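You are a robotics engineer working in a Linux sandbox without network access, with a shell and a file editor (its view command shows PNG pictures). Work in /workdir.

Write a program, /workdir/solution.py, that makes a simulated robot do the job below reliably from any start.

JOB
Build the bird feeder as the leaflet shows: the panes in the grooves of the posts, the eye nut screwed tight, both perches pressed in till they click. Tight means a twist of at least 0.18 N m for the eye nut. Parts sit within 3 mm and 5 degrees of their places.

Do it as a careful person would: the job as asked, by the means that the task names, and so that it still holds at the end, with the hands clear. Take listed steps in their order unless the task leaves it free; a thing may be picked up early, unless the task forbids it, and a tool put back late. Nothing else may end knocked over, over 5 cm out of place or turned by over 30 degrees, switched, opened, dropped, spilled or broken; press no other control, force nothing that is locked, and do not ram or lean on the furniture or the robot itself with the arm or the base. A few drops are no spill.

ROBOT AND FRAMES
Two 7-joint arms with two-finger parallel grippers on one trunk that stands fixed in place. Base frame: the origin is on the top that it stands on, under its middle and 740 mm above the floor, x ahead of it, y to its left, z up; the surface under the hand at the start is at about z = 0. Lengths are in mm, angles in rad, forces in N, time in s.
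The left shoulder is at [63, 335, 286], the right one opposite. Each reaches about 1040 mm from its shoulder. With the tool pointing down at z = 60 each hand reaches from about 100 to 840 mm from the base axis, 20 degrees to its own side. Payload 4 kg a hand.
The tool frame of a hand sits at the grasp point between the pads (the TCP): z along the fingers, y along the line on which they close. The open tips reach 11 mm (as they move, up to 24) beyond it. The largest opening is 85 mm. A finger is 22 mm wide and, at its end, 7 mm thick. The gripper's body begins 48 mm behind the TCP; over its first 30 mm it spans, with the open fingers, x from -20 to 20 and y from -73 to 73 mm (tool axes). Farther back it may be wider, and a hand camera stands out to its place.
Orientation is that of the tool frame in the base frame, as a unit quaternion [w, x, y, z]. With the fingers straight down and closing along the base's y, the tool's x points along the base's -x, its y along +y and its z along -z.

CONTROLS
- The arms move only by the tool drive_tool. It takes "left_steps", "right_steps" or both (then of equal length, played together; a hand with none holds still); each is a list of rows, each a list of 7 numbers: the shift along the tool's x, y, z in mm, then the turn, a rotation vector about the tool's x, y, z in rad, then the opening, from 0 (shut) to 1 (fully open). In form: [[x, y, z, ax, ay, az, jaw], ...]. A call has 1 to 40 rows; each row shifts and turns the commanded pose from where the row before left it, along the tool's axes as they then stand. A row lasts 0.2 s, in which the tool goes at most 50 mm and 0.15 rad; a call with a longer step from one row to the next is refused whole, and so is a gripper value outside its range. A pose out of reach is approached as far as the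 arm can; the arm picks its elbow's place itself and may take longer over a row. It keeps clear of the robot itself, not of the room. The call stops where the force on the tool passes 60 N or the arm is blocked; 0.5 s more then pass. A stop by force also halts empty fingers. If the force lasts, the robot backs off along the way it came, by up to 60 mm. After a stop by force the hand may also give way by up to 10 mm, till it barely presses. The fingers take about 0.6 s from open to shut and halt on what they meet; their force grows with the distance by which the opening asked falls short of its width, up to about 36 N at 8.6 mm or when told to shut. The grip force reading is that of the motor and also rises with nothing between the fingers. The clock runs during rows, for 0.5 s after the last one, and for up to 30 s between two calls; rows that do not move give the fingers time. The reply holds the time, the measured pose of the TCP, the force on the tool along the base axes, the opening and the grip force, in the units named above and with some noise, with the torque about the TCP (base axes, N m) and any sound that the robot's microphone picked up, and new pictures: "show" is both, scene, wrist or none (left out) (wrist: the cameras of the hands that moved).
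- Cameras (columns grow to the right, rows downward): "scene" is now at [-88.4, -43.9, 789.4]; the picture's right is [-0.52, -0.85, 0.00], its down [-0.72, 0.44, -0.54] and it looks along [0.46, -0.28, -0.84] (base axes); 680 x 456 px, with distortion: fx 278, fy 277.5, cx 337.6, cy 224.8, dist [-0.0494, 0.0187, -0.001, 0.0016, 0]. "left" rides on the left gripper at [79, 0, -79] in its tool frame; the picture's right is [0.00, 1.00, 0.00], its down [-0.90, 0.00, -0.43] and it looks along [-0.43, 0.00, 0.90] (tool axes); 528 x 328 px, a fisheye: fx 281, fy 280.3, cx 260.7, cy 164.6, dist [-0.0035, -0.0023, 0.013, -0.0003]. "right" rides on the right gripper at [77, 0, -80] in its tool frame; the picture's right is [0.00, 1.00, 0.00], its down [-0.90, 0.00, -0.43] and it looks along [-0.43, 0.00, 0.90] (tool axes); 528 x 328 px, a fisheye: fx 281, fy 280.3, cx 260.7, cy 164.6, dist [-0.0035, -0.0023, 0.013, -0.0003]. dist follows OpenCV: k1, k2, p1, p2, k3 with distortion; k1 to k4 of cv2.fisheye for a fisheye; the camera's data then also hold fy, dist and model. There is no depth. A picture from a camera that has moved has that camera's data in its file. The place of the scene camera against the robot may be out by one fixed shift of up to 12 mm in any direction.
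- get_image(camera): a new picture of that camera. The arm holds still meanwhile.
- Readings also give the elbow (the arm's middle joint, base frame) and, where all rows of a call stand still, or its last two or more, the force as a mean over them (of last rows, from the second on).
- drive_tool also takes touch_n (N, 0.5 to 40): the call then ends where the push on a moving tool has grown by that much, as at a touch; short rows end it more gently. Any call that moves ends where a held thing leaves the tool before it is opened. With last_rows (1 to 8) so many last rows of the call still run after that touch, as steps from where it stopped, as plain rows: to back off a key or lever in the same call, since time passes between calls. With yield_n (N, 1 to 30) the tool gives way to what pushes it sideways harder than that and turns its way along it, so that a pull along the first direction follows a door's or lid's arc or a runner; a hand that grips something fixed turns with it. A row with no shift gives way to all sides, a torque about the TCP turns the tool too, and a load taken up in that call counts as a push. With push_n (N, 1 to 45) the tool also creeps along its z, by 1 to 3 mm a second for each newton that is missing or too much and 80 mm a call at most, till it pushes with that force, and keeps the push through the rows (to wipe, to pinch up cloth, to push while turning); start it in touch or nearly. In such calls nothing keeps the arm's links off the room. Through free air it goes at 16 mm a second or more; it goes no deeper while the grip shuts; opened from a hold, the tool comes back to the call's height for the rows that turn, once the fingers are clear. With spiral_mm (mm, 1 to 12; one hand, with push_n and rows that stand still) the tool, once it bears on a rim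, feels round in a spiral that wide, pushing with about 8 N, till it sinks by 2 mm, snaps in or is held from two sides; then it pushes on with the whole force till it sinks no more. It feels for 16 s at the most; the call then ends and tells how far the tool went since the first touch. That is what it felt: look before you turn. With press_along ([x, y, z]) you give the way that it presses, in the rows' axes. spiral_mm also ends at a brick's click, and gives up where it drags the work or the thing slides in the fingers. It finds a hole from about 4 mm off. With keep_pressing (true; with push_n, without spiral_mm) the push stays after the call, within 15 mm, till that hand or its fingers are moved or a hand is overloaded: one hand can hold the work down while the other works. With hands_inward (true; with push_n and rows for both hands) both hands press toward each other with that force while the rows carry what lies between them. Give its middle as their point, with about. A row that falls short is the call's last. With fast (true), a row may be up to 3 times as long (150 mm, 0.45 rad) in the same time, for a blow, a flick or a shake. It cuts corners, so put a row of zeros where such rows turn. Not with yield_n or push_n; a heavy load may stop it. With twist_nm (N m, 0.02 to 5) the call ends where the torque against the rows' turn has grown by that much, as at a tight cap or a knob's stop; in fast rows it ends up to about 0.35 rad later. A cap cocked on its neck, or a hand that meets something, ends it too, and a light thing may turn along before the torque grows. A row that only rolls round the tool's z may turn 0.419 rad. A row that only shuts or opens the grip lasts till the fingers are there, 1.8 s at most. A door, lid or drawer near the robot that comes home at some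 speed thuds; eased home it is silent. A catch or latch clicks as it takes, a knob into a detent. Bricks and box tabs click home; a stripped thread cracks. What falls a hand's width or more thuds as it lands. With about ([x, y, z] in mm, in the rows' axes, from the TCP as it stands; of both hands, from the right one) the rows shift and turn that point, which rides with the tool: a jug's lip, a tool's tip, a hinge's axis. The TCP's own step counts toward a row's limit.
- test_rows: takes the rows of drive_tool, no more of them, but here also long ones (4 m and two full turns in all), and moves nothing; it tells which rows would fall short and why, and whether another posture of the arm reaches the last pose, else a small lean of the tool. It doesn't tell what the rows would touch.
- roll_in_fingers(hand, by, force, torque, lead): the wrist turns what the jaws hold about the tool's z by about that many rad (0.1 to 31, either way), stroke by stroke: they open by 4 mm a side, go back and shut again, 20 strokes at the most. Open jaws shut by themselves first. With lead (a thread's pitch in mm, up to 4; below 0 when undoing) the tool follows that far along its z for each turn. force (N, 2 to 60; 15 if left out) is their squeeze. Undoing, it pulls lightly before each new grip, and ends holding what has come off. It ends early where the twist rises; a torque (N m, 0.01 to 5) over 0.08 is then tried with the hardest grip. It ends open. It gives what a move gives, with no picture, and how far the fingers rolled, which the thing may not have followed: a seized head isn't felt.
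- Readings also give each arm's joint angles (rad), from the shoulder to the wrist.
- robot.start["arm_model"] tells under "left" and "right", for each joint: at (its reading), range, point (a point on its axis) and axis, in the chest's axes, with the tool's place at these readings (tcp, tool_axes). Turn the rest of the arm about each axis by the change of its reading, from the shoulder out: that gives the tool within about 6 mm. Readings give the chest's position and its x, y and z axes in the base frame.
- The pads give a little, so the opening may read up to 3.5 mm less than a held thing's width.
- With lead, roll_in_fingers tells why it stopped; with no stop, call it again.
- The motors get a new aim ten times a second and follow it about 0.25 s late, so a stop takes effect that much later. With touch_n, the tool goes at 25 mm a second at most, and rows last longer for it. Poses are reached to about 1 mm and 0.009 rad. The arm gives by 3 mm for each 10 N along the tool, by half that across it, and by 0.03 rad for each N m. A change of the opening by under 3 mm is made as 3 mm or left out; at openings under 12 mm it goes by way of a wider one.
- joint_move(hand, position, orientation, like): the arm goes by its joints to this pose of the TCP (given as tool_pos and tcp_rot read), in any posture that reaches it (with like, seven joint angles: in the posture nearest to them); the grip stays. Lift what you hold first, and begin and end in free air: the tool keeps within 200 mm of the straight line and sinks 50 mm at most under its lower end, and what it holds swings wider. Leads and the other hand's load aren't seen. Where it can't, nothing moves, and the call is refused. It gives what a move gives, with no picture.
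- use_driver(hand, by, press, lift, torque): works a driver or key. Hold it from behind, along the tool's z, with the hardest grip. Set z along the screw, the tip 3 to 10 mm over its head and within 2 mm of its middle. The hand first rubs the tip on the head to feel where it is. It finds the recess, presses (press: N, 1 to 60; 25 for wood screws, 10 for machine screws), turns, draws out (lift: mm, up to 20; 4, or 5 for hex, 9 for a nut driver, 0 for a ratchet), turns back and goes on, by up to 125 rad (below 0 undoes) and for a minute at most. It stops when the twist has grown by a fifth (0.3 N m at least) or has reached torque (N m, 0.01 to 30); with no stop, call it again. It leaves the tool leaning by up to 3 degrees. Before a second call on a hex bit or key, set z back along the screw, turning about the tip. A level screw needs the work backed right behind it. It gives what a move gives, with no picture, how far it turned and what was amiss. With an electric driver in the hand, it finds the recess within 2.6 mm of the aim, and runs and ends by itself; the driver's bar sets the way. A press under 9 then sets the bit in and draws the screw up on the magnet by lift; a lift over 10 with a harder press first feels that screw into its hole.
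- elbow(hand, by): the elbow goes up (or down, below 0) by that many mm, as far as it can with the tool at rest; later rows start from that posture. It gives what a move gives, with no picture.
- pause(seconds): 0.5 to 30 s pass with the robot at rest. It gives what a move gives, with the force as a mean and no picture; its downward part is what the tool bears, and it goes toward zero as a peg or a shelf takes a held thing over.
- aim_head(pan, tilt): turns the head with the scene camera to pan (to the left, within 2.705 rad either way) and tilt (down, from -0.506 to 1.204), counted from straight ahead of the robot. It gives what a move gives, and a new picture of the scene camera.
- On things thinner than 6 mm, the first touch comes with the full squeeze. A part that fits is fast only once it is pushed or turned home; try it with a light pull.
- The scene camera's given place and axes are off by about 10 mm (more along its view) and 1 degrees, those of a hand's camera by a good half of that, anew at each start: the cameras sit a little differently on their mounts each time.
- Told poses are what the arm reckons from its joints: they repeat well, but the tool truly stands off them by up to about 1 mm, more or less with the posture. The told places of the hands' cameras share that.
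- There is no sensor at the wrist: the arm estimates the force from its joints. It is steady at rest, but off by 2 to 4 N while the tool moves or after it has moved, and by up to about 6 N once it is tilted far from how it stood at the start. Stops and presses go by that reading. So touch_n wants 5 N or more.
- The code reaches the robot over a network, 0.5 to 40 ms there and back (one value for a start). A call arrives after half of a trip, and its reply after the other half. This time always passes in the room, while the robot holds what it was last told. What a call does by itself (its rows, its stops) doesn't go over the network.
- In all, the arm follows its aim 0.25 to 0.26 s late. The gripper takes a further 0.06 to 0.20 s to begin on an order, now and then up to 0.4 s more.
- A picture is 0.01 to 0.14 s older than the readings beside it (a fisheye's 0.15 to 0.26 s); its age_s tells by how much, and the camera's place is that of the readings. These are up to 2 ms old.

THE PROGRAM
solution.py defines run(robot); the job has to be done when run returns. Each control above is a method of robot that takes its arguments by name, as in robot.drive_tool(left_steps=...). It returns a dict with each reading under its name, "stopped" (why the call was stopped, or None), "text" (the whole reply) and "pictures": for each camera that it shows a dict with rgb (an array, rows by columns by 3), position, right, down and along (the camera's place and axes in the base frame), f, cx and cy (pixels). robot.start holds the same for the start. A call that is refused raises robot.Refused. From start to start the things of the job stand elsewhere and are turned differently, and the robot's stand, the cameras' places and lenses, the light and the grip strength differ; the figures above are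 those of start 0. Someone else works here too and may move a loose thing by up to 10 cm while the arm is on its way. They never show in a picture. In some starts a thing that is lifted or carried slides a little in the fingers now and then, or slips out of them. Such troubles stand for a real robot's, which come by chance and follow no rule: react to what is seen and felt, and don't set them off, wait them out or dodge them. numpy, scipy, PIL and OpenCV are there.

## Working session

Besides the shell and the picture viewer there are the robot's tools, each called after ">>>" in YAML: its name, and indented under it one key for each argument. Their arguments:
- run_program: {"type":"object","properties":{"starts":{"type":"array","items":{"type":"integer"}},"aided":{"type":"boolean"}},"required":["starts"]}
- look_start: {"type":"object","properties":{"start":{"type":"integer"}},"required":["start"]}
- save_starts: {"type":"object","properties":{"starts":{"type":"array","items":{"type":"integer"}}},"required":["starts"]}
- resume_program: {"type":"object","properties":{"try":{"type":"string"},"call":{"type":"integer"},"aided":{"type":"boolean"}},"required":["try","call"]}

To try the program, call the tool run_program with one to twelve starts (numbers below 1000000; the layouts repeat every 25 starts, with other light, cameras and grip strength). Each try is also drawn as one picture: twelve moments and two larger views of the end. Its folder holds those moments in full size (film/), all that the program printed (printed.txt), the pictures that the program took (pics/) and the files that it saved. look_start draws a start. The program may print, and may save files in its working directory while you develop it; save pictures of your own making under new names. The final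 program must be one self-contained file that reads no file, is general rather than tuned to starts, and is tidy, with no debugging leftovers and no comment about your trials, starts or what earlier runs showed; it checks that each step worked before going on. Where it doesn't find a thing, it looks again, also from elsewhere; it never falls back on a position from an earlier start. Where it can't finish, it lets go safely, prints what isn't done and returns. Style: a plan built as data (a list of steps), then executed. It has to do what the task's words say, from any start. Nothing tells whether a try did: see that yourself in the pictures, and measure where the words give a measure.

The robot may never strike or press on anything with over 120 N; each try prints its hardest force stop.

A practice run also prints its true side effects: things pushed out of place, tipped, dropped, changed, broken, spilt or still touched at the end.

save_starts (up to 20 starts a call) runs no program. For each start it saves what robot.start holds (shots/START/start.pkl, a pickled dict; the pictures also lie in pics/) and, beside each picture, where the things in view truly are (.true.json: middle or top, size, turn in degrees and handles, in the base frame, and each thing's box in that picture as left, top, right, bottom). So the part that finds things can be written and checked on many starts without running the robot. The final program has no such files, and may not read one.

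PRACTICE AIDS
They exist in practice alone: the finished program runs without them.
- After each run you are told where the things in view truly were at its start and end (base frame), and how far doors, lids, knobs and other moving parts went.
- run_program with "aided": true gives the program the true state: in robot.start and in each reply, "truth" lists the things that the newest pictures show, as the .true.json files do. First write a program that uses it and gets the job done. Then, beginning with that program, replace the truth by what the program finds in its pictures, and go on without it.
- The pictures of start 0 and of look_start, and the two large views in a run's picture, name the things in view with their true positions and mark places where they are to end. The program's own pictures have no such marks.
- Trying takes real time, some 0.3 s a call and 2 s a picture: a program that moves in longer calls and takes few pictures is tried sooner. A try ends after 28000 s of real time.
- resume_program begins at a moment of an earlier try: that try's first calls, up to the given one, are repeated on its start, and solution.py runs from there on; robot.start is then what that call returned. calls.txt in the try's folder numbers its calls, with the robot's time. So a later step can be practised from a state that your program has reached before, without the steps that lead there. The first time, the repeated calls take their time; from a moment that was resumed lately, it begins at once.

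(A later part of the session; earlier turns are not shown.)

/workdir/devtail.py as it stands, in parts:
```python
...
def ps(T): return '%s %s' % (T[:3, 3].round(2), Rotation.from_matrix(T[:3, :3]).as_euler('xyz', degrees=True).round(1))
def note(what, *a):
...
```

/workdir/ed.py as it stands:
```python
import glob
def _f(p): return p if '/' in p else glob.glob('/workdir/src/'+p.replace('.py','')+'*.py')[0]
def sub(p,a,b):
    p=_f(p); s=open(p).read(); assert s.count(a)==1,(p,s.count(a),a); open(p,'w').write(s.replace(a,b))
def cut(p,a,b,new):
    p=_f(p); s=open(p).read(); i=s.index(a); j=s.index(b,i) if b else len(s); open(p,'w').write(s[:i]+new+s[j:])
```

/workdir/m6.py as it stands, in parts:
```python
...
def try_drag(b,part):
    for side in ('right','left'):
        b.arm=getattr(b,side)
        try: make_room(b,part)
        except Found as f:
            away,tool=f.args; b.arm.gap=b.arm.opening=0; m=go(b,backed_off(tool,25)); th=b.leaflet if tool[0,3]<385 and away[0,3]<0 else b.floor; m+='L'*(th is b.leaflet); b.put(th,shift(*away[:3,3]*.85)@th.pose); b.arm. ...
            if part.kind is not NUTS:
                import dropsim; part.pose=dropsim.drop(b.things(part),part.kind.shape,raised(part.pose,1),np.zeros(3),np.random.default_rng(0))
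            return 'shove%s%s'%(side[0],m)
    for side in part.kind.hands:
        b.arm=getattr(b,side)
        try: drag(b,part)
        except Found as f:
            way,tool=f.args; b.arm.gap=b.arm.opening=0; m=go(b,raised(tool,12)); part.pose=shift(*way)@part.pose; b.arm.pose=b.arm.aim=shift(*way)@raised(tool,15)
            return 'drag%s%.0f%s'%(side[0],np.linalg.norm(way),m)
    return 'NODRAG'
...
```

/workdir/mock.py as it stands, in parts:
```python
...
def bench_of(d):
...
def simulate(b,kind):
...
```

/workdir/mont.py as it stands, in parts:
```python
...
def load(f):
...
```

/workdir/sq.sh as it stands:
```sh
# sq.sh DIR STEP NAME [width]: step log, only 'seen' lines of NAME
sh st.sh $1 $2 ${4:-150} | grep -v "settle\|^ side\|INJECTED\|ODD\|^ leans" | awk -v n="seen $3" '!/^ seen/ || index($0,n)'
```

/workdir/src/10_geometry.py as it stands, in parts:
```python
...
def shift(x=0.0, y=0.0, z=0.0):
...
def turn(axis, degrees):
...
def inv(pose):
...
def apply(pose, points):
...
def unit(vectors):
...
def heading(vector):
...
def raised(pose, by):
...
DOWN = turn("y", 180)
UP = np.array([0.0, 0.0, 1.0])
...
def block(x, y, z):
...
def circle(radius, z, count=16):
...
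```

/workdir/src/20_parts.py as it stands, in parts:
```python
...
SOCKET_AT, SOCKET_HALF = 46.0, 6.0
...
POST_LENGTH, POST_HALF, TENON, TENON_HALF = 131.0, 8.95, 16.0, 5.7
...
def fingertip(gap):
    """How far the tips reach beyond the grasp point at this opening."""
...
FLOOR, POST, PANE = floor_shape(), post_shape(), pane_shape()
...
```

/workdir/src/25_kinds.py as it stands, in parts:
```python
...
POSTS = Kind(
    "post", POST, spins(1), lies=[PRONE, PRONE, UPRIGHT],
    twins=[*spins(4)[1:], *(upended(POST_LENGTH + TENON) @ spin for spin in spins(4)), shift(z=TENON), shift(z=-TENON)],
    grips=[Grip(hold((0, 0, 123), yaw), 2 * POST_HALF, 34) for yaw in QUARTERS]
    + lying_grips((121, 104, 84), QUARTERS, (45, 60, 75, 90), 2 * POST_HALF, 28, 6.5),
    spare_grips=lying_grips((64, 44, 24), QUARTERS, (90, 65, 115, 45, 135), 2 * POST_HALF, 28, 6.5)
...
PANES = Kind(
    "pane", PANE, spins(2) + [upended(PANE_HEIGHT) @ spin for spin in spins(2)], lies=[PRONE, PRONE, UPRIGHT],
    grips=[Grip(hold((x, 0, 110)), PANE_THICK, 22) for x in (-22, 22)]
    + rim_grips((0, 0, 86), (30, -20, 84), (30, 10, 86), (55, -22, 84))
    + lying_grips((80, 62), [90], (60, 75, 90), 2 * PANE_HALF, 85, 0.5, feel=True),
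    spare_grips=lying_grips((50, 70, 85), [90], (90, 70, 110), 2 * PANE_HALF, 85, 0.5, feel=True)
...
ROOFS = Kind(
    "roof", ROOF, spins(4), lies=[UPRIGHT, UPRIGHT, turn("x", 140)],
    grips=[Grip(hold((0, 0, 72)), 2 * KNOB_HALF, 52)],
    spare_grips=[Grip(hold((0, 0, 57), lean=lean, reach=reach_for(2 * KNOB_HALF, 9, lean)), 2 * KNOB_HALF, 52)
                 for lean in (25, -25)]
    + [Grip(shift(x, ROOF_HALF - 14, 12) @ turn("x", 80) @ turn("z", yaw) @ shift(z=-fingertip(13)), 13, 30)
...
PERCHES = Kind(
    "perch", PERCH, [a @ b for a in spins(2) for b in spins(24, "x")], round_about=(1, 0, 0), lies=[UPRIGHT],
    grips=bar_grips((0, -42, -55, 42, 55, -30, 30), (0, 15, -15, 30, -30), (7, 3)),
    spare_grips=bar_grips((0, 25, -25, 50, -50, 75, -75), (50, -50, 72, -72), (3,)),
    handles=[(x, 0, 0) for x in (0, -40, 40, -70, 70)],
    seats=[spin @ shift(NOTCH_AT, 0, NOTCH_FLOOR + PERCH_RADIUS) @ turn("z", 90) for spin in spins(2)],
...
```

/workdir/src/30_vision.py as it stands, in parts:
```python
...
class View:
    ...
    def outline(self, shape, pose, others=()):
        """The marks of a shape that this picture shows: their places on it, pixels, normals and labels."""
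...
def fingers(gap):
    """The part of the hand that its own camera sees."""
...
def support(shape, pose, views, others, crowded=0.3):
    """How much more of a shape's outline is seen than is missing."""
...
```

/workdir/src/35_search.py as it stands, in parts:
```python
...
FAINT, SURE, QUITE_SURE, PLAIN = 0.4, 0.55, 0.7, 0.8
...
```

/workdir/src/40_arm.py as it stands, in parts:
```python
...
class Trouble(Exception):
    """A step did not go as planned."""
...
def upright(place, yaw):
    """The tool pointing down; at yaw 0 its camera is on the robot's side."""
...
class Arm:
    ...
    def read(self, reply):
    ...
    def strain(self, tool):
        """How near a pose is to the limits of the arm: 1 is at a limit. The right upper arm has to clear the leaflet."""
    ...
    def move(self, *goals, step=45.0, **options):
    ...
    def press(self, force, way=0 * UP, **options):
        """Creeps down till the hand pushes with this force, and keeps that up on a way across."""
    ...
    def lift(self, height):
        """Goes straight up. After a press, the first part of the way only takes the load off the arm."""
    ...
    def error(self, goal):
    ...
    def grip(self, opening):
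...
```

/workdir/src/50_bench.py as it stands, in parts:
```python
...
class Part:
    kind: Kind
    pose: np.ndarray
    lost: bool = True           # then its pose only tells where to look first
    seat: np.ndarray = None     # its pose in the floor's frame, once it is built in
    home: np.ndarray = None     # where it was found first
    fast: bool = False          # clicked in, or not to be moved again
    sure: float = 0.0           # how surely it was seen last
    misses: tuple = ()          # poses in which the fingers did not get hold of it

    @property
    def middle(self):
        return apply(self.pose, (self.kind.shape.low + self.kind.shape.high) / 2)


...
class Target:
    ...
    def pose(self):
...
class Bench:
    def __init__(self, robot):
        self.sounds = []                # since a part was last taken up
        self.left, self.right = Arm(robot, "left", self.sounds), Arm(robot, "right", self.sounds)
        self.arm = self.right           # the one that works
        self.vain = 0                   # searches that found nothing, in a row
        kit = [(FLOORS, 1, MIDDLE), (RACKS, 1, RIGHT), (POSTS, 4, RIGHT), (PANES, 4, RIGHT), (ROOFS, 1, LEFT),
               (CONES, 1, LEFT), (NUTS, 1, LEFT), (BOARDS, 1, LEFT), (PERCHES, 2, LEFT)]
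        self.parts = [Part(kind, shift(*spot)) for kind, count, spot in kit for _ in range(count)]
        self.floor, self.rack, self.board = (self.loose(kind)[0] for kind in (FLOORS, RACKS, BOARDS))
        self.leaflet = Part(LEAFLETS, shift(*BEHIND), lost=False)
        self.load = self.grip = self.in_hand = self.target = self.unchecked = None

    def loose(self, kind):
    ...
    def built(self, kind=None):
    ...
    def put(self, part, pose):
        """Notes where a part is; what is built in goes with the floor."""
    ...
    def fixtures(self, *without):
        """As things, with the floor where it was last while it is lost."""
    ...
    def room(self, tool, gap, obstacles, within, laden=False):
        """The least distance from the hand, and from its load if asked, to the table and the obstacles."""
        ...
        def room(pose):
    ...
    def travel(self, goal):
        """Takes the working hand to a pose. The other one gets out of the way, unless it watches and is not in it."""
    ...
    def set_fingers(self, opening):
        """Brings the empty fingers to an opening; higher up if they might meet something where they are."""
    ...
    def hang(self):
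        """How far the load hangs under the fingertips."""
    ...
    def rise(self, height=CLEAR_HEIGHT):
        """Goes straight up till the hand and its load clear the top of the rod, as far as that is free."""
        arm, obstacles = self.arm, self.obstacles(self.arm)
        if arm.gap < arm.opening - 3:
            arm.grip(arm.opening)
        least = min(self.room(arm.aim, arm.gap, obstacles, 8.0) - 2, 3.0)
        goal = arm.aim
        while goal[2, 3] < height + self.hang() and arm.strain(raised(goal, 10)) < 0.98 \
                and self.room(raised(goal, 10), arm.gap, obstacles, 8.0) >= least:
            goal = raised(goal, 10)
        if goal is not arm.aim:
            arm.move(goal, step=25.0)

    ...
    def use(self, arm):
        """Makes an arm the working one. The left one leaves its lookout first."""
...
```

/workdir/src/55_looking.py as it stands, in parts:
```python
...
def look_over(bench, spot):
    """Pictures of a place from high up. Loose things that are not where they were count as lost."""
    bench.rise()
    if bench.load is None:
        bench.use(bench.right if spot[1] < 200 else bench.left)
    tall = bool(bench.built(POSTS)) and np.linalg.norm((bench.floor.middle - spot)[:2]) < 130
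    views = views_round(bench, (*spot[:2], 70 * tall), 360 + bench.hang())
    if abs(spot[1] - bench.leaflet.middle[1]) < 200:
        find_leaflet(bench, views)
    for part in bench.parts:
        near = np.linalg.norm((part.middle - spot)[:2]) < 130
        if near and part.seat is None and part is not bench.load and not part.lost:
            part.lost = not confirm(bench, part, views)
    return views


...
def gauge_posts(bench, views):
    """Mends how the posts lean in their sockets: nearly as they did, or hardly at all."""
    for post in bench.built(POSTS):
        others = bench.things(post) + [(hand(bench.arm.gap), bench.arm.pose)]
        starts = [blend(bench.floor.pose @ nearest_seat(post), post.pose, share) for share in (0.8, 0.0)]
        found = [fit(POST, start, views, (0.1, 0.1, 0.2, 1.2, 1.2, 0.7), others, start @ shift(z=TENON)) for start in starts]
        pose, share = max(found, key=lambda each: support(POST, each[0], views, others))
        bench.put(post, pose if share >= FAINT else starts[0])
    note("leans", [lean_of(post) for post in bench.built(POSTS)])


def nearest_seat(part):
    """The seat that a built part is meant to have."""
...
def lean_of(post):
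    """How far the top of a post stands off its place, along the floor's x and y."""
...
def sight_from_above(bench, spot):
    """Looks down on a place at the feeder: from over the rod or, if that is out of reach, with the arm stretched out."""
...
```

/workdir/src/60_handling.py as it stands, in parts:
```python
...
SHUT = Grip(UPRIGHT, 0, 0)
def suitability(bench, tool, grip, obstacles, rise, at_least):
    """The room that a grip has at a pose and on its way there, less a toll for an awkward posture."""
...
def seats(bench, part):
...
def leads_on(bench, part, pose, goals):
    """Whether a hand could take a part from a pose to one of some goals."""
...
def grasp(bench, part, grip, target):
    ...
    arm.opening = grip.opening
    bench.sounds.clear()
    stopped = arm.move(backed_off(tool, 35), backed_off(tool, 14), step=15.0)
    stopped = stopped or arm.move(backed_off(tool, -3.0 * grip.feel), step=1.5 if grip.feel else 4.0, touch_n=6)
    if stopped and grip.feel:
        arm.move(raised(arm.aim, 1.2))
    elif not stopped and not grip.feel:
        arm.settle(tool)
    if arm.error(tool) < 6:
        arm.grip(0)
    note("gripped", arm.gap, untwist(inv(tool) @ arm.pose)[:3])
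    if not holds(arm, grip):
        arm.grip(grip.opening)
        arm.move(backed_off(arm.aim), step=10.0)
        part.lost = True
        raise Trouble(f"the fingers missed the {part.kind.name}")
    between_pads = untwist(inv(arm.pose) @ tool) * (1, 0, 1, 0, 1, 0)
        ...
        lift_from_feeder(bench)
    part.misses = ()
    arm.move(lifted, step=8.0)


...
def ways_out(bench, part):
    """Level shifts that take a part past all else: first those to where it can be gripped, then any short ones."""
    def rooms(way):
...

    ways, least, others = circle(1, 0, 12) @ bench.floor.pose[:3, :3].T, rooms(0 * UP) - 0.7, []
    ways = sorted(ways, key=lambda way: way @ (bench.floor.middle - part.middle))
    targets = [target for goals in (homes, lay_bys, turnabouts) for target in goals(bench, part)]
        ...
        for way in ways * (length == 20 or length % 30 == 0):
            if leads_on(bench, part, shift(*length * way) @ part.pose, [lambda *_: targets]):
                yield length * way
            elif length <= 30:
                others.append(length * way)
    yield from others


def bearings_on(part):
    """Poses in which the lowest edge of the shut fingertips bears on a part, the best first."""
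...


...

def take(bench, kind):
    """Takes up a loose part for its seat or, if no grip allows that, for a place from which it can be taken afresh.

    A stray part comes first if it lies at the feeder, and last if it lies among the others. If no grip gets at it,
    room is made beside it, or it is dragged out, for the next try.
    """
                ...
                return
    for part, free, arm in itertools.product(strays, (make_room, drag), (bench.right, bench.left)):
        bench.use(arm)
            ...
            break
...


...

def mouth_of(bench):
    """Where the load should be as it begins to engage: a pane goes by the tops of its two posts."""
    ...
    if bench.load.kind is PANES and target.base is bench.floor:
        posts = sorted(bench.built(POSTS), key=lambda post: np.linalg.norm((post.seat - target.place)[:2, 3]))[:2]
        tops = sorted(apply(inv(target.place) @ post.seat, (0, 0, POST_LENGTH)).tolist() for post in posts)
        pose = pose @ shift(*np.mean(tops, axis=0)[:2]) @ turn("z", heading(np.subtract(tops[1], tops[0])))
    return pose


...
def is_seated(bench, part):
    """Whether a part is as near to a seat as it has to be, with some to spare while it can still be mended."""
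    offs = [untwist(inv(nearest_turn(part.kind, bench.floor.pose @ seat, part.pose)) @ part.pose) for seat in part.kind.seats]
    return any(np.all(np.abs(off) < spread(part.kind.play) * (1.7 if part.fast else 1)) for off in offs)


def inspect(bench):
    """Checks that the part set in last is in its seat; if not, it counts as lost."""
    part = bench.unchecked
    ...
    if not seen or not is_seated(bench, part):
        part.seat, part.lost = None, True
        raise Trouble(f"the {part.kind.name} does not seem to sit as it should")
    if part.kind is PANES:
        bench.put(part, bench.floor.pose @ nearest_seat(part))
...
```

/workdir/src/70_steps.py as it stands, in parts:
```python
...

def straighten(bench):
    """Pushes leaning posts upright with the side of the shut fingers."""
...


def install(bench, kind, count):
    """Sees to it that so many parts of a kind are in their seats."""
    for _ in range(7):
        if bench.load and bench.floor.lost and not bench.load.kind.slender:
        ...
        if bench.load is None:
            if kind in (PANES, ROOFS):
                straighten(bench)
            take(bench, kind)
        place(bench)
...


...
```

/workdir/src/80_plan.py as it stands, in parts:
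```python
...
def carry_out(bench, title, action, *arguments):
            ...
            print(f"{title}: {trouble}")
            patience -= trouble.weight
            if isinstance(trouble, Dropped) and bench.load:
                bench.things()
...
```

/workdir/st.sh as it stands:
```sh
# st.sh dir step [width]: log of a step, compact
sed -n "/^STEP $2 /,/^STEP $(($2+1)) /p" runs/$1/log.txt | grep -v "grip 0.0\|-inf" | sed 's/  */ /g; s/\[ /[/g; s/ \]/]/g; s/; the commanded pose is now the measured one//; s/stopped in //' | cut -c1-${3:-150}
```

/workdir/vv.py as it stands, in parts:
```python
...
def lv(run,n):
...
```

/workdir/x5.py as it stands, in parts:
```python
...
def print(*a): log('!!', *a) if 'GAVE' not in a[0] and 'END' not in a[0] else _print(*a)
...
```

```bash
cd /workdir; python - <<'E'
from ed import *
sub('55',"        near = np.linalg.norm((part.middle - spot)[:2]) < 130\n","        near = np.linalg.norm((part.middle - spot)[:2]) < (130 if part.kind.grips else 270)\n")
sub('60',"    if arm.error(tool) < 6:\n        arm.grip(0)","    if arm.error(tool) < 4.5:\n        arm.grip(0)")
sub('50',"""        goal = arm.aim
        while goal[2, 3] < height + self.hang() and arm.strain(raised(goal, 10)) < 0.98 \\""","""        goal, limit = arm.aim, max(0.98, arm.strain(arm.aim) + 0.02)
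        while goal[2, 3] < height + self.hang() and arm.strain(raised(goal, 10)) < limit \\""")
s=open('src/60_handling.py').read()
a,b=s.index('def bearings_on'),s.index('def take(')
s=s[:a]+'''def fingertips(tilts):
    """Turns of the hand, each placed with the lowest edge of its shut fingertips on the origin."""
    for tilt in tilts:
        for towards, yaw in itertools.product(range(0, 360 if tilt else 1, 30), range(0, 360, 90 if tilt else 30)):
            tool = turn("z", towards) @ turn("y", tilt) @ turn("z", yaw) @ DOWN
            yield tool @ shift(*np.sign(tool[2, :2].round(1)) * (11, 7), -fingertip(0))


def behind(part, way):
    """Poses in which the shut fingertips stand just behind a part, the squarest to a way first."""
    frame = shift(*part.middle[:2]) @ turn("z", heading(way))
    points = apply(inv(frame) @ part.pose, part.kind.shape.skin)
    points = points[np.abs(points[:, 1]) < 12]
    heights = points[points[:, 0] < points[:, 0].min() + 6, 2]
    level = heights.min() + min(0.4 * np.ptp(heights), 5)
    corners = np.vstack([block((-11, 11), (-7, 7), (fingertip(0) - back,)) for back in range(0, 36, 3)])
    for tool in sorted(fingertips((0, 25, 45)), key=lambda tool: np.abs(tool[1, :2]).max() < 0.99):
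        reach = max(x for x, _, z in apply(tool, corners) if z < heights.max() - level + 2)
        yield frame @ shift(points[:, 0].min() - reach - 3, 0, level) @ tool


def on_top(part, _):
    """Poses in which the shut fingertips bear on a part."""
    points = apply(part.pose, part.kind.shape.skin)
    for spot in apply(part.pose, part.kind.handles):
        top = points[np.linalg.norm((points - spot)[:, :2], axis=1) < 6, 2].max(initial=spot[2])
        yield from (shift(*spot[:2], top) @ tool for tool in fingertips((25, 0, 45, 60)))


def nudge(bench, part):
    """Pushes a part into the open with the shut fingertips or, failing that, drags it; False if no way is left to try."""
    arm, obstacles = bench.arm, bench.fixtures(part)
    for sure, stance, way in sorted(((sure, stance, way) for way, sure in ways_out(bench, part) for stance in (behind, on_top)),
                                    key=lambda each: (not each[0], each[1] is on_top)):
        if any(how is stance and np.linalg.norm(part.middle + way - end) < 12 for how, end in part.nudges):
            continue
        for tool in stance(part, way):
            if all(suitability(bench, shift(*share * way) @ tool, SHUT, obstacles, 18.0, 0.0) > 0 for share in (0, 1, 0.6, 0.3)):
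                note("drag", way, tool, stance.__name__, sure)
                bench.set_fingers(0)
                bench.travel(raised(tool, 18))
                part.lost, part.nudges = True, (*part.nudges, (stance, part.middle + way))
                force = float(np.clip(8 + arm.force[2], 4, 14))
                touched = arm.move(raised(tool, -4), step=1.5, touch_n=6)
                if stance is behind:
                    start = raised(arm.aim, 1.2 * bool(touched))
                    arm.move(start, shift(*way + 3 * unit(way)) @ start, step=3.0, touch_n=12)
                else:
                    arm.press(force)
                    arm.press(force, way)
                note("dragged", (arm.pose - tool)[:3, 3], arm.force)
                arm.lift(20)
                return True
    return False


'''+s[b:]
open('src/60_handling.py','w').write(s)
sub('60','''    """Level shifts that take a part past all else: first those to where it can be gripped, then any short ones."""''',
'''    """Level shifts that take a part past all else: to where it can be gripped (True), or else a short way (False)."""''')
sub('60',"""    ways, least, others = circle(1, 0, 12) @ bench.floor.pose[:3, :3].T, rooms(0 * UP) - 0.7, []
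    ways = sorted(""","""    along = max((part.pose[:3, 0 if part.kind is PERCHES else 2], 0.5 * bench.floor.pose[:3, 0]), key=lambda way: way[:2] @ way[:2])
    ways, least = apply(turn("z", heading(along)), circle(1, 0, 12)), rooms(0 * UP) - 0.7
    ways = sorted(""")
sub('60',"""            if leads_on(bench, part, shift(*length * way) @ part.pose, [lambda *_: targets]):
                yield length * way
            elif length <= 30:
                others.append(length * way)
    yield from others
""","""            sure = leads_on(bench, part, shift(*length * way) @ part.pose, [lambda *_: targets])
            ways = [each for each in ways if each is not way or not sure]
            if sure or length <= 30:
                yield length * way, sure
""")
sub('60',"(make_room, drag)","(make_room, nudge)")
sub('60',"room is made beside it, or it is dragged out, for the next try.","room is made beside it, or it is nudged out, for the next try.")
sub('50',"""did not get hold of it
""","""did not get hold of it
    nudges: tuple = ()          # how and whither it was to be shifted
""")
sub('60',"    part.misses = ()\n    arm.move(lifted","    part.misses = part.nudges = ()\n    arm.move(lifted")
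E
python build.py >/dev/null; sed -i 's/try: drag(b,part)/try: nudge(b,part)/; s/way,tool=f.args; b.arm.gap=b.arm.opening=0; m=go(b,raised(tool,12))/way,tool,how,sure=f.args; b.arm.gap=b.arm.opening=0; m=how[0]+"?"*(not sure)+go(b,raised(tool,18)); part.nudges+=((getattr(dev,how),part.middle+way),)/' m6.py; cat t20.py; cat t44.py
```

```text
from mock import *
VERB[0]=False
b=bench_of(lv(sys.argv[1],int(sys.argv[2])).d); kind=globals()[sys.argv[3]]; b.load=None
for p in b.loose(kind):
    if apart(kind,p.pose,p.home)<5: p.pose=p.home
    p.lost=False
os.environ['ORDER']='B'
for _ in range(4):
    if b.loose(kind): t=time.time(); print(simulate(b,kind),round(time.time()-t))
import sys; A=sys.argv[:]; sys.argv=A[:3]
from m6 import *
b=Bench(R0); I=[i for i,c in enumerate(C) if b.parts[c['part']].kind is kind]
n=0; bad=[]
for i in I:
    b,p=setup(i)
    if p.middle[2]<-20: continue
    n+=1
    G=[*kind.grips,*kind.spare_grips]
    ok=next((k for k,g in enumerate(G) if best_turn(b,p,p.pose,g,30,-np.inf)[1] is not None),None)
    if ok is None: bad.append(i); print(i,p.middle.round(),apply(inv(nearest_turn(FLOORS,b.floor.pose,UPRIGHT)),p.middle)[:2].round(),round(angle_between(p.pose[:3,1],UP)),len(b.built(PANES)))
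print(n,len(bad),*bad)
```

```bash
cd /workdir; python - <<'E'
import pickle
for k in 'cone post pane perch roof nut'.split():
    R=pickle.load(open('m6_%s.pkl'%k,'rb')); print(k,len(R),[(i,r[0][:24]) for i,r in R if 'drag' in r[0] or 'NO' in r[0] or 'LOOP' in r[0]])
E
cat > t52.py <<'E'
import sys; A=sys.argv[:]; sys.argv=['','drops2.pkl',A[3]]
from m6 import *
from vv import lv
b=bench_of(lv(A[1],int(A[2])).d); b.load=None; b.floor.lost=False
part=min(b.loose(kind),key=lambda p:not p.lost); part.lost=False; part.misses=(); print(part.middle.round())
b.left.pose=b.left.aim=b.left.parked
for _ in range(5):
    if not b.loose(kind): break
    t=time.time(); was,r=simulate(b,kind)
    if r=='NOGRIP': m=part.middle; r=try_drag(b,part)+str((part.middle-m).round())+ps(b.arm.pose)
    print(r,round(time.time()-t))
E
export OMP_NUM_THREADS=1; python t52.py 056_start189 66 post; cat devstate.py | head -30
```

```text
cone 18 [(290, 'dragr20 home:l9 seat:r0')]
post 32 []
pane 12 [(186, 'shovel dragr20 seat:r16'), (274, 'dragr20 dragr20 dragr120'), (302, 'shover shover shover dra')]
perch 24 [(228, 'seat:l23NOCARRY')]
roof 24 []
nut 96 [(54, 'dragr20 turn:r101 home:r')]
[ 588. -520.   18.]
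dragr30b[ -4. -30.   0.][ 594.08 -475.23   59.43] rpy [-180.    -25.   -157.48] 7
home:r31 1
seat:r0 1
ALL = [FLOORS, CONES, POSTS, PANES, ROOFS, NUTS, PERCHES, RACKS, BOARDS]
def state(b):
    b.things(); ix = lambda p: None if p is None else b.parts.index(p); cp = lambda x: None if x is None else x.copy(); t = b.target
    return dict(parts=[(ALL.index(p.kind), p.pose.copy(), cp(p.seat)) for p in b.parts if not p.lost], all=[(p.pose.copy(), p.lost, cp(p.seat), cp(p.home)) for p in b.parts],
                load=ix(b.load), in_hand=b.in_hand, unchecked=ix(b.unchecked), side=b.arm.side, grip=b.grip and (b.grip.pose, b.grip.width, b.grip.opening, b.grip.feel), target=t and (ix(t.base), t.place, t.entry, t.short),
                arms=[(a.mount.copy(), a.cast, a.opening, a.aim, a.landings, a.pose, a.gap) for a in (b.right, b.left)], leaflet=(b.leaflet.pose, b.leaflet.lost, b.leaflet.home), fast=[p.fast for p in b.parts], sounds=list(b.sounds), calls=DEV['calls'], n=DEV['n'], step=DEV['step'])
def restore(b, s):
    for p, q in zip(b.parts, s['all']): p.pose, p.lost, p.seat, p.home = q
    b.leaflet.pose, b.leaflet.lost, b.leaflet.home = s.get('leaflet', (shift(345, -235), False, shift(345, -235)))
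    at = lambda i: None if i is None else b.parts[i]
    for p, f in zip(b.parts, s.get('fast', ())): p.fast = f
    b.arm = getattr(b, s.get('side', 'right')); b.sounds[:] = s.get('sounds', [])
    b.load, b.in_hand, b.unchecked = at(s['load']), s['in_hand'], at(s['unchecked'])
    b.grip = s['grip'] and Grip(*s['grip'][:4]); b.target = s['target'] and Target(at(s['target'][0]), *s['target'][1:])
    for a, q in zip((b.right, b.left), s['arms']):
        a.mount[:], a.cast, a.opening, a.aim, a.landings, a.pose, a.gap = q
        if a.cast is not None: a.first_pictures = [None] * 3
```

```bash
cd /workdir; python - <<'E'
from ed import *
s=open('src/70_steps.py').read()
a,b=s.index('def straighten'),s.index('def install')
s=s[:a]+'''def push_upright(bench, post, axis):
    """Pushes a post upright along one of the floor's axes, with the side of the shut fingers."""
    arm, lean = bench.arm, lean_of(post)
    way, aside = -np.sign(lean[axis]) * bench.floor.pose[:3, axis], lean[1 - axis] * bench.floor.pose[:3, 1 - axis]
    top = apply(bench.floor.pose @ nearest_seat(post), (0, 0, POST_LENGTH + fingertip(0) - 9))
    end = min((upright(top + aside - way * (POST_HALF + 10.7), heading(way) + yaw) for yaw in (0, 180)), key=arm.strain)
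    start = shift(*-way * (abs(lean[axis]) + 5)) @ end
    if min(bench.room(tool, 0, bench.fixtures(post), 2.0) for tool in (start, end)) > 1:
        bench.set_fingers(0)
        bench.travel(start)
        bench.shaken = True
        arm.move(end, step=1.5, touch_n=10)
        note("push", axis, lean, arm.force)
        arm.move(start, raised(start, 20), step=10.0)


def true_up(bench):
    """Sees to it that the posts stand upright, and checks that they and the panes are still in."""
    bench.use(bench.right)
    for tries_left in (3, 2, 1, 0):
        if bench.shaken:
            gauge_posts(bench, sight_from_above(bench, bench.floor.middle))
        bench.shaken = False
        for post, axis in itertools.product(bench.built(POSTS), (0, 1)):
            if post.sure < SURE:
                reject(post)
            if abs(lean_of(post)[axis]) > 1.4 and tries_left:
                push_upright(bench, post, axis)
    for pane in bench.built(PANES):
        if not is_seated(bench, pane):
            reject(pane)


'''+s[b:]
open('src/70_steps.py','w').write(s)
sub('70','''    """Sees to it that so many parts of a kind are in their seats."""
''','''    """Sees to it that so many parts of a kind are in their seats, and before that, all those that they rest on."""
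    under = {PANES: [POSTS], ROOFS: [POSTS, PANES]}.get(kind, [])
    for each in filter(bench.loose, under):
        install(bench, each, 4)
''')
sub('70',"""            if kind in (PANES, ROOFS):
                straighten(bench)
""","""            if under:
                true_up(bench)
""")
sub('60','''def mouth_of(bench):''','''def tops_beside(bench, pane):
    """The tops of the two posts nearest to the pose of a pane, in its frame."""
    posts = sorted((inv(pane) @ part.pose for part in bench.parts if part.kind is POSTS), key=lambda post: np.hypot(*post[:2, 3]))
    return np.array(sorted(apply(post, (0, 0, POST_LENGTH)).tolist() for post in posts[:2]))


def mouth_of(bench):''')
sub('60',"""        posts = sorted(bench.built(POSTS), key=lambda post: np.linalg.norm((post.seat - target.place)[:2, 3]))[:2]
        tops = sorted(apply(inv(target.place) @ post.seat, (0, 0, POST_LENGTH)).tolist() for post in posts)
        pose = pose @ shift(*np.mean(tops, axis=0)[:2]) @ turn("z", heading(np.subtract(tops[1], tops[0])))
""","""        tops = tops_beside(bench, pose)
        pose = pose @ shift(*tops.mean(0)[:2]) @ turn("z", heading(tops[1] - tops[0]))
""")
sub('60','''    """Whether a part is as near to a seat as it has to be, with some to spare while it can still be mended."""
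''','''    """Whether a part is as near to a seat as it has to be, with some to spare while it can still be mended.
    A pane that has missed the grooves spreads its posts."""
    if part.kind is PANES and np.ptp(tops_beside(bench, part.pose)[:, 0]) > 2 * SOCKET_AT + 9:
        return False
''')
sub('60','''def inspect(bench):
    """Checks that the part set in last is in its seat; if not, it counts as lost."""''','''def reject(part):
    part.seat, part.lost = None, True
    raise Trouble(f"the {part.kind.name} does not seem to sit as it should")


def inspect(bench):
    """Checks that the part set in last is in its seat; if not, it counts as lost."""''')
sub('60',"""        part.seat, part.lost = None, True
        raise Trouble(f"the {part.kind.name} does not seem to sit as it should")
    if part.kind is PANES:""","""        reject(part)
    if part.kind is PANES:""")
sub('55',"""        pose, share = max(found, key=lambda each: support(POST, each[0], views, others))
        bench.put(post, pose if share >= FAINT else starts[0])
    note("leans", [lean_of(post) for post in bench.built(POSTS)])""","""        pose, post.sure = max(found, key=lambda each: support(POST, each[0], views, others))
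        bench.put(post, pose if post.sure >= FAINT else starts[0])
    note("leans", [lean_of(post) for post in bench.built(POSTS)], min(post.sure for post in bench.built(POSTS)))""")
sub('50',"""        self.vain = 0                   # searches that found nothing, in a row
""","""        self.vain = 0                   # searches that found nothing, in a row
        self.shaken = False             # the posts may have been touched since they were looked at
""")
sub('80',"            patience -= trouble.weight\n","            patience, bench.shaken = patience - trouble.weight, True\n")
E
sed -i "s/    for p, f in zip(b.parts, s.get('fast', ())): p.fast = f/    for p, f in zip(b.parts, s.get('fast', ())): p.fast = f\n    for p in b.parts: p.sure = 0.75/" devstate.py; cat build.py; grep -n "note(" src/*.py | grep -v "^\S*\s*note(" ; grep -n "^ *note(.*\(arm.move\|arm.press\|arm.grip\)" src/*.py
```

```text
import sys,glob,pickle,re
# usage: build.py [last|- [statefile|- [extra.py]]]   |  build.py final
s=''.join(open(f).read() for f in sorted(glob.glob('/workdir/src/[1-8]*.py')))
a=sys.argv[1:]
if a[:1]!=['final']:
    s+=open('/workdir/devtail.py').read().replace('DEVSTATE',open('/workdir/devstate.py').read())
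    s+='LAST = %s\n'%(a[0] if a and a[0]!='-' else None)
    st=None
    if len(a)>1 and a[1]!='-':
        st=pickle.load(open(a[1],'rb'))['state']; print('resume at call',st['calls']); st=pickle.dumps(st)
    s+='STATE = %r\n'%st
    for f in a[2:]: s+=open(f).read()
else:
    s=re.sub(r'(?m)^ *note\(.*\)\n','',s)
    assert 'note(' not in s
compile(s,'solution.py','exec')
open('/workdir/solution.py','w').write(s)
```

```bash
cd /workdir; python - <<'E'
from ed import *
sub('70',"""            if under:
                true_up(bench)
""","")
sub('70',"""            inspect(bench)
        for part in bench.loose(kind):""","""            inspect(bench)
        if under and bench.loose(kind) and bench.load is None:
            true_up(bench)
        for part in bench.loose(kind):""")
sub('55',"""        pose, post.sure = max(found, key=lambda each: support(POST, each[0], views, others))
        bench.put(post, pose if post.sure >= FAINT else starts[0])
""","""        pose, share = max(found, key=lambda each: support(POST, each[0], views, others))
        bench.put(post, pose if share >= FAINT else starts[0])
        if len(views[0].outline(POST, pose, others)[0]) >= 30:
            post.sure = share
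""")
E
python lint.py; python build.py 11 runs/056_start189/s09.pkl
```

```text
unused: []
long: [(2045, 132)] lines 2514
resume at call 200
```

>>> resume_program:
  try: "056_start189"
  call: 200
  aided: true

```text
start 189: the program ran to its end; ended at 803 s after 156 calls; force stops 0; side effects: none; picture: runs/057_start189/film.png
truly, at the start (base frame, mm): bird feeder floor middle [504.0, -190.0, 101.0], turned 89.0 degrees; seed cone middle [636.0, -15.0, 28.0], turned 89.0 degrees; grooved post middle [627.0, -599.0, 76.0], turned 91.0 degrees; feeder pane middle [421.0, -444.0, 58.0], turned 91.0 degrees; grooved post middle [626.0, -534.0, 76.0], turned 91.0 degrees; feeder pane middle [424.0, -568.0, 58.0], turned 91.0 degrees; grooved post middle [624.0, -469.0, 76.0], turned -179.0 degrees; feeder pane middle [521.0, -442.0, 58.0], turned 91.0 degrees; grooved post middle [623.0, -404.0, 76.0], turned 1.0 degrees; feeder pane middle [524.0, -566.0, 58.0], turned 91.0 degrees; feeder roof middle [472.0, 117.0, 42.0], turned 89.0 degrees; eye nut middle [500.0, -23.0, 27.0], turned 89.0 degrees; round perch middle [603.0, 121.0, 21.0], turned 89.0 degrees; round perch middle [653.0, 120.0, 21.0], turned 89.0 degrees; cream parts board middle [520.0, -504.0, 13.0], turned 91.0 degrees; cream parts board middle [531.0, 76.0, 11.0], turned 89.0 degrees
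truly, at the end (base frame, mm): bird feeder floor middle [506.0, -189.0, 101.0], turned 89.0 degrees; seed cone middle [507.0, -188.0, 38.0], turned 84.0 degrees; grooved post middle [551.0, -236.0, 68.0], turned 89.0 degrees; feeder pane middle [421.0, -444.0, 58.0], turned 91.0 degrees; grooved post middle [459.0, -234.0, 68.0], turned -2.0 degrees; feeder pane middle [424.0, -568.0, 58.0], turned 91.0 degrees; grooved post middle [553.0, -144.0, 68.0], turned 179.0 degrees; feeder pane middle [461.0, -189.0, 80.0], turned -91.0 degrees; grooved post middle [461.0, -142.0, 68.0], turned -90.0 degrees; feeder pane middle [524.0, -566.0, 58.0], turned 91.0 degrees; feeder roof middle [472.0, 117.0, 42.0], turned 89.0 degrees; eye nut middle [500.0, -23.0, 27.0], turned 89.0 degrees; round perch middle [603.0, 121.0, 21.0], turned 89.0 degrees; round perch middle [653.0, 120.0, 21.0], turned 89.0 degrees; leaflet middle [243.0, -238.0, 133.0], turned 90.0 degrees; cream parts board middle [531.0, 76.0, 11.0], turned 89.0 degrees
set post 4 in its socket: no grip fits the post
END after call 356 cpu 39
```

```bash
cd /workdir; sh sq.sh 057_start189 9 post 170 | head -40; grep leans runs/057_start189/log.txt | cut -c1-120;  grep "seen board\|seen plain" runs/057_start189/log.txt | cut -c1-120; sed -n 2045p solution.py; export OMP_NUM_THREADS=1; python t52.py 056_start190 172 pane;  python m6.py drops2.pkl pane 186 274 302; python m6.py drops2.pkl cone 290 290; python m6.py drops_nut.pkl nut 54 54
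```

```text
STEP 9 set post 4 in its socket after call 200 t 0 cpu 1
 drag [-12.32 -15.75 0.] [588.33 -518.34 52.93] [180. -25. -150.] on_top True
 [207 t482] touch [588.9, -517.9, 52.2] f [-0.3, -1.2, 1.2] m [-0.02, -0.07, 0.11] row 16 (right hand)
 dragged [-7.63 -12.06 -0.63] [3. 4.6 6.8]
!! set post 4 in its socket: no grip fits the post
 seen post v[61, 62, 63] 0.83 moved [-0.22 1.24 0.96] [0.9 0.3 -0.3] -> [596.69 -455.11 18.] [90.6 -0.1 -7.8]
 drag [-4.05 -29.73 0.] [598.31 -445.92 43.76] [-180. -25. -157.8] behind True
 elbow 46.18 6.64 [577.4 -457.3 249.3] [-180. -3.4 100.3] [576.95 -458.18 249.18] [179.9 -3.5 100.3]
 elbow 11.82 4.56 [591.8 -449.5 136.1] [162.8 -4.8 -85.2] [592.09 -449.11 135.64] [162.8 -4.8 -85.4]
 dragged [-3.01 -30.68 -0.76] [0.1 6.1 4.3]
!! set post 4 in its socket: no grip fits the post
 seen post v[64, 65, 66] 0.68 moved [-0.53 -1.64 33.45] [-1.1 -4.6 0.9] -> [591.66 -488.16 15.99] [89.6 -1. -12.3]
 seen post v[67, 68, 69] 0.90 moved [-0.71 1.18 -1.63] [0.5 0.2 -1.4] -> [591.29 -486.41 17.14] [90.1 0.4 -12.1]
 grip 3.0 right -0.25 161 [578.62 -546.3 37.54] [-179.5 24.9 78.1] [567.77 -741.28 29.61] [-179.5 24.9 -118.5] 0.0
 seen post v[70] 0.94 moved [-0.49 0.54 -0.38] [-0. 0.3 90.] -> [590.9 -485.94 17.69] [72.5 -89.6 5.6]
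 seen post v[70, 71, 72, 73] 0.91 moved [-0.44 -0.24 0.34] [-0.1 -0.1 -90.2] -> [591.06 -486.32 17.25] [89.9 0.6 -12.]
 gripped 17.9 [0.19 0.03 -0.03]
 held post v[74] 0.81 moved [-0.6 0.89 -0.84] [0.4 0.2 -0.1] -> [538. -796.09 35.32] [90.4 0.7 151.4] 13.7 12.6 0.0
 [262 t619] touch [567.7, -741.2, 29.4] f [0.0, 2.0, 1.2] m [-0.44, -0.01, 0.0] row 7 (right hand)
 entered True 0.35 [0. 2. 1.2] [0 0] [-0.23 0.32 -0.49]
 seen post v[75, 76, 77] 0.88 moved [-0.28 0.6 -0.27] [0.3 -0.3 90.4] -> [538.65 -795.43 9.81] [-176.6 -89.5 57.9]
 grip 3.0 right 1.0 126 [570.8 -736.65 29.71] [-180. 25.5 61.4] [626.53 -579.41 76.5] [-179.8 -65. -88.9] 0.0
 elbow 8.19 4.01 [576.1 -638.1 248.6] [179.8 -3.5 83.9] [576.23 -638.44 249.04] [180. -3.5 84.]
 seen post v[78] 0.90 moved [0.68 -0.24 0.41] [0. 0.1 -90.3] -> [538.65 -794.95 10.49] [90.4 0.3 151.4]
 seen post v[78, 79, 80, 81] 0.88 moved [-0.1 -0.64 -0.14] [-0.1 0.2 90.2] -> [538.67 -795.13 9.86] [161.2 -89.7 80.2]
 elbow 20.34 6.04 [571.7 -736.8 101.3] [179.9 -3.4 -158.4] [571.66 -736.76 101.42] [180. -3.5 -158.6]
 gripped 17.9 [0.06 0.67 -0.3]
 held post v[82] 0.90 moved [-1.07 -0.63 0.4] [-0.1 0.6 0.1] -> [627.37 -601.11 51.3] [-0.3 0.6 91.5] 16.1 15.1 0.0
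 entered False 9.42 [2. -1.8 -1.2] [0 0] [-0.31 0.13 -6.58]
 [295 t688] touch [626.3, -577.3, 77.2] f [1.7, -2.6, -0.6] m [-0.25, -0.2, -0.2] row 11 (right hand)
 lowered 0.22 [1.7 -2.6 -0.6]
 grip 3.0 right 4.14 0 [627.43 -598.34 133.16] [180. 0. 91.5] [459.84 -234.58 125.04] [-180. -0. -1.3] 0.0
 elbow 65.19 3.95 [626. -545.5 92.5] [179.9 -64.3 -88.5] [625.88 -545.42 92.21] [179.8 -64.4 -88.4]
 elbow 17.65 3.92 [626.4 -582.6 191.5] [165. 11.2 37.3] [626.74 -582.93 192.06] [165. 11.3 37.6]
 seen post v[83] 0.97 moved [-1.95 0.2 -0.76] [-0.3 0.3 -90.1] -> [627.3 -600.37 9.4] [-0.4 -0. 1.4]
 seen post v[83, 84, 85, 86] 0.93 moved [-0.11 1.12 1.01] [0.2 0.1 0.1] -> [627.16 -599.24 10.41] [-0.2 0. 1.6]
 grip 3.0 right 4.13 0 [627.24 -598.79 133.41] [179.8 0. 1.6] [459.84 -234.58 125.04] [-180. -0. -1.3] 0.0
 seen post v[87] 1.00 moved [-0.69 0.32 -0.47] [0. 0.2 -0.4] -> [626.47 -598.95 9.94] [-0.2 0.2 1.2]
 gripped 17.9 [0.13 -0.38 -0.36]
 held post v[88, 89] 0.91 moved [-0.12 -0.03 0.44] [-0.2 0. -0.1] -> [459.93 -234. 44.38] [0.2 -0.2 -1.3] 35.5 34.4 0.0
   leans [[0.4, 0.2], [0.0, -0.1], [-0.1, -0.1], [-0.2, 0.2]] 0.79
   leans [[0.3, 0.3], [-0.0, -0.1], [-0.1, -0.1], [-0.3, 0.2]] 0.81
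   leans [[0.8, -0.6], [0.2, -0.2], [-0.1, 0.0], [-0.2, 0.2]] 0.82
   leans [[0.7, -0.5], [0.2, 0.0], [-0.2, 0.0], [-0.1, 0.1]] 0.81
   leans [[0.4, -0.1], [0.1, -0.1], [-0.1, -0.0], [-0.2, 0.2]] 0.75
   seen board with the rack v[61, 62, 63] 0.97 moved [-0.05 -0.21 -0.45] [-0.  0. -0.] -> [ 520.35 -504.65    0.19] [-0.
   seen board with the rack v[64, 65, 66] 0.94 moved [-0.11 -0.04  0.08] [-0. -0. -0.] -> [ 520.25 -504.7     0.27] [-0.
   seen board with the rack v[75, 76, 77] 0.96 moved [-0.35 -0.06 -0.47] [ 0.2 -0.   0. ] -> [ 519.9  -504.76   -0.2 ] [
   seen board with the rack v[82] 0.95 moved [0.11 1.12 0.49] [-0.1  0.1  0.2] -> [ 519.99 -503.64    0.29] [-0.  -0.   
   seen board with the rack v[94] 0.88 moved [ 0.24 -0.93  0.18] [ 0.  -0.  -0.1] -> [ 520.25 -504.57    0.46] [ 0.  -0.
                bench.travel(backed_off(tool, 25))
[ 635. -341.    1.]
dragr20b[ 17. -10.   0.][ 583.74 -312.21   40.28] rpy [180.     0.   -59.11] 38
lay_:r36 3
seat:r16 1
pane 3 {'shovel dragr20b seatr': 1, 'dragr20b? dragr20b? dragr120o lay_r seatr': 1, 'shover shover shover dragr20b seatr': 1} tmax 189
   shovel dragr20b seat:r16 186 m[400, -239, 2] f[-141, 5] tilt 90 hd 90 ny 180
   dragr20b? dragr20b? dragr120o lay_:r90 seat:r16 274 m[619, -145, 22] f[130, 101] tilt 90 hd 129 ny 149
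   shover shover shover dragr20b seat:r16 302 m[612, -94, 22] f[77, 104] tilt 95 hd 6 ny 156
cone 2 {'dragr20b homel seatr': 2} tmax 22
   dragr20b home:l9 seat:r0 290 m[560, -239, 36] f[40, -46] tilt 120 hd -144 ny 55
   dragr20b home:l9 seat:r0 290 m[560, -239, 36] f[40, -46] tilt 120 hd -144 ny 55
nut 2 {'dragr60b turnr homer seatr': 2} tmax 30
   dragr60b turn:r143 home:r10 seat:r0 54 m[368, -254, 7] f[-175, -1] tilt 103 hd -86 ny 17
   dragr60b turn:r143 home:r10 seat:r0 54 m[368, -254, 7] f[-175, -1] tilt 103 hd -86 ny 17
```

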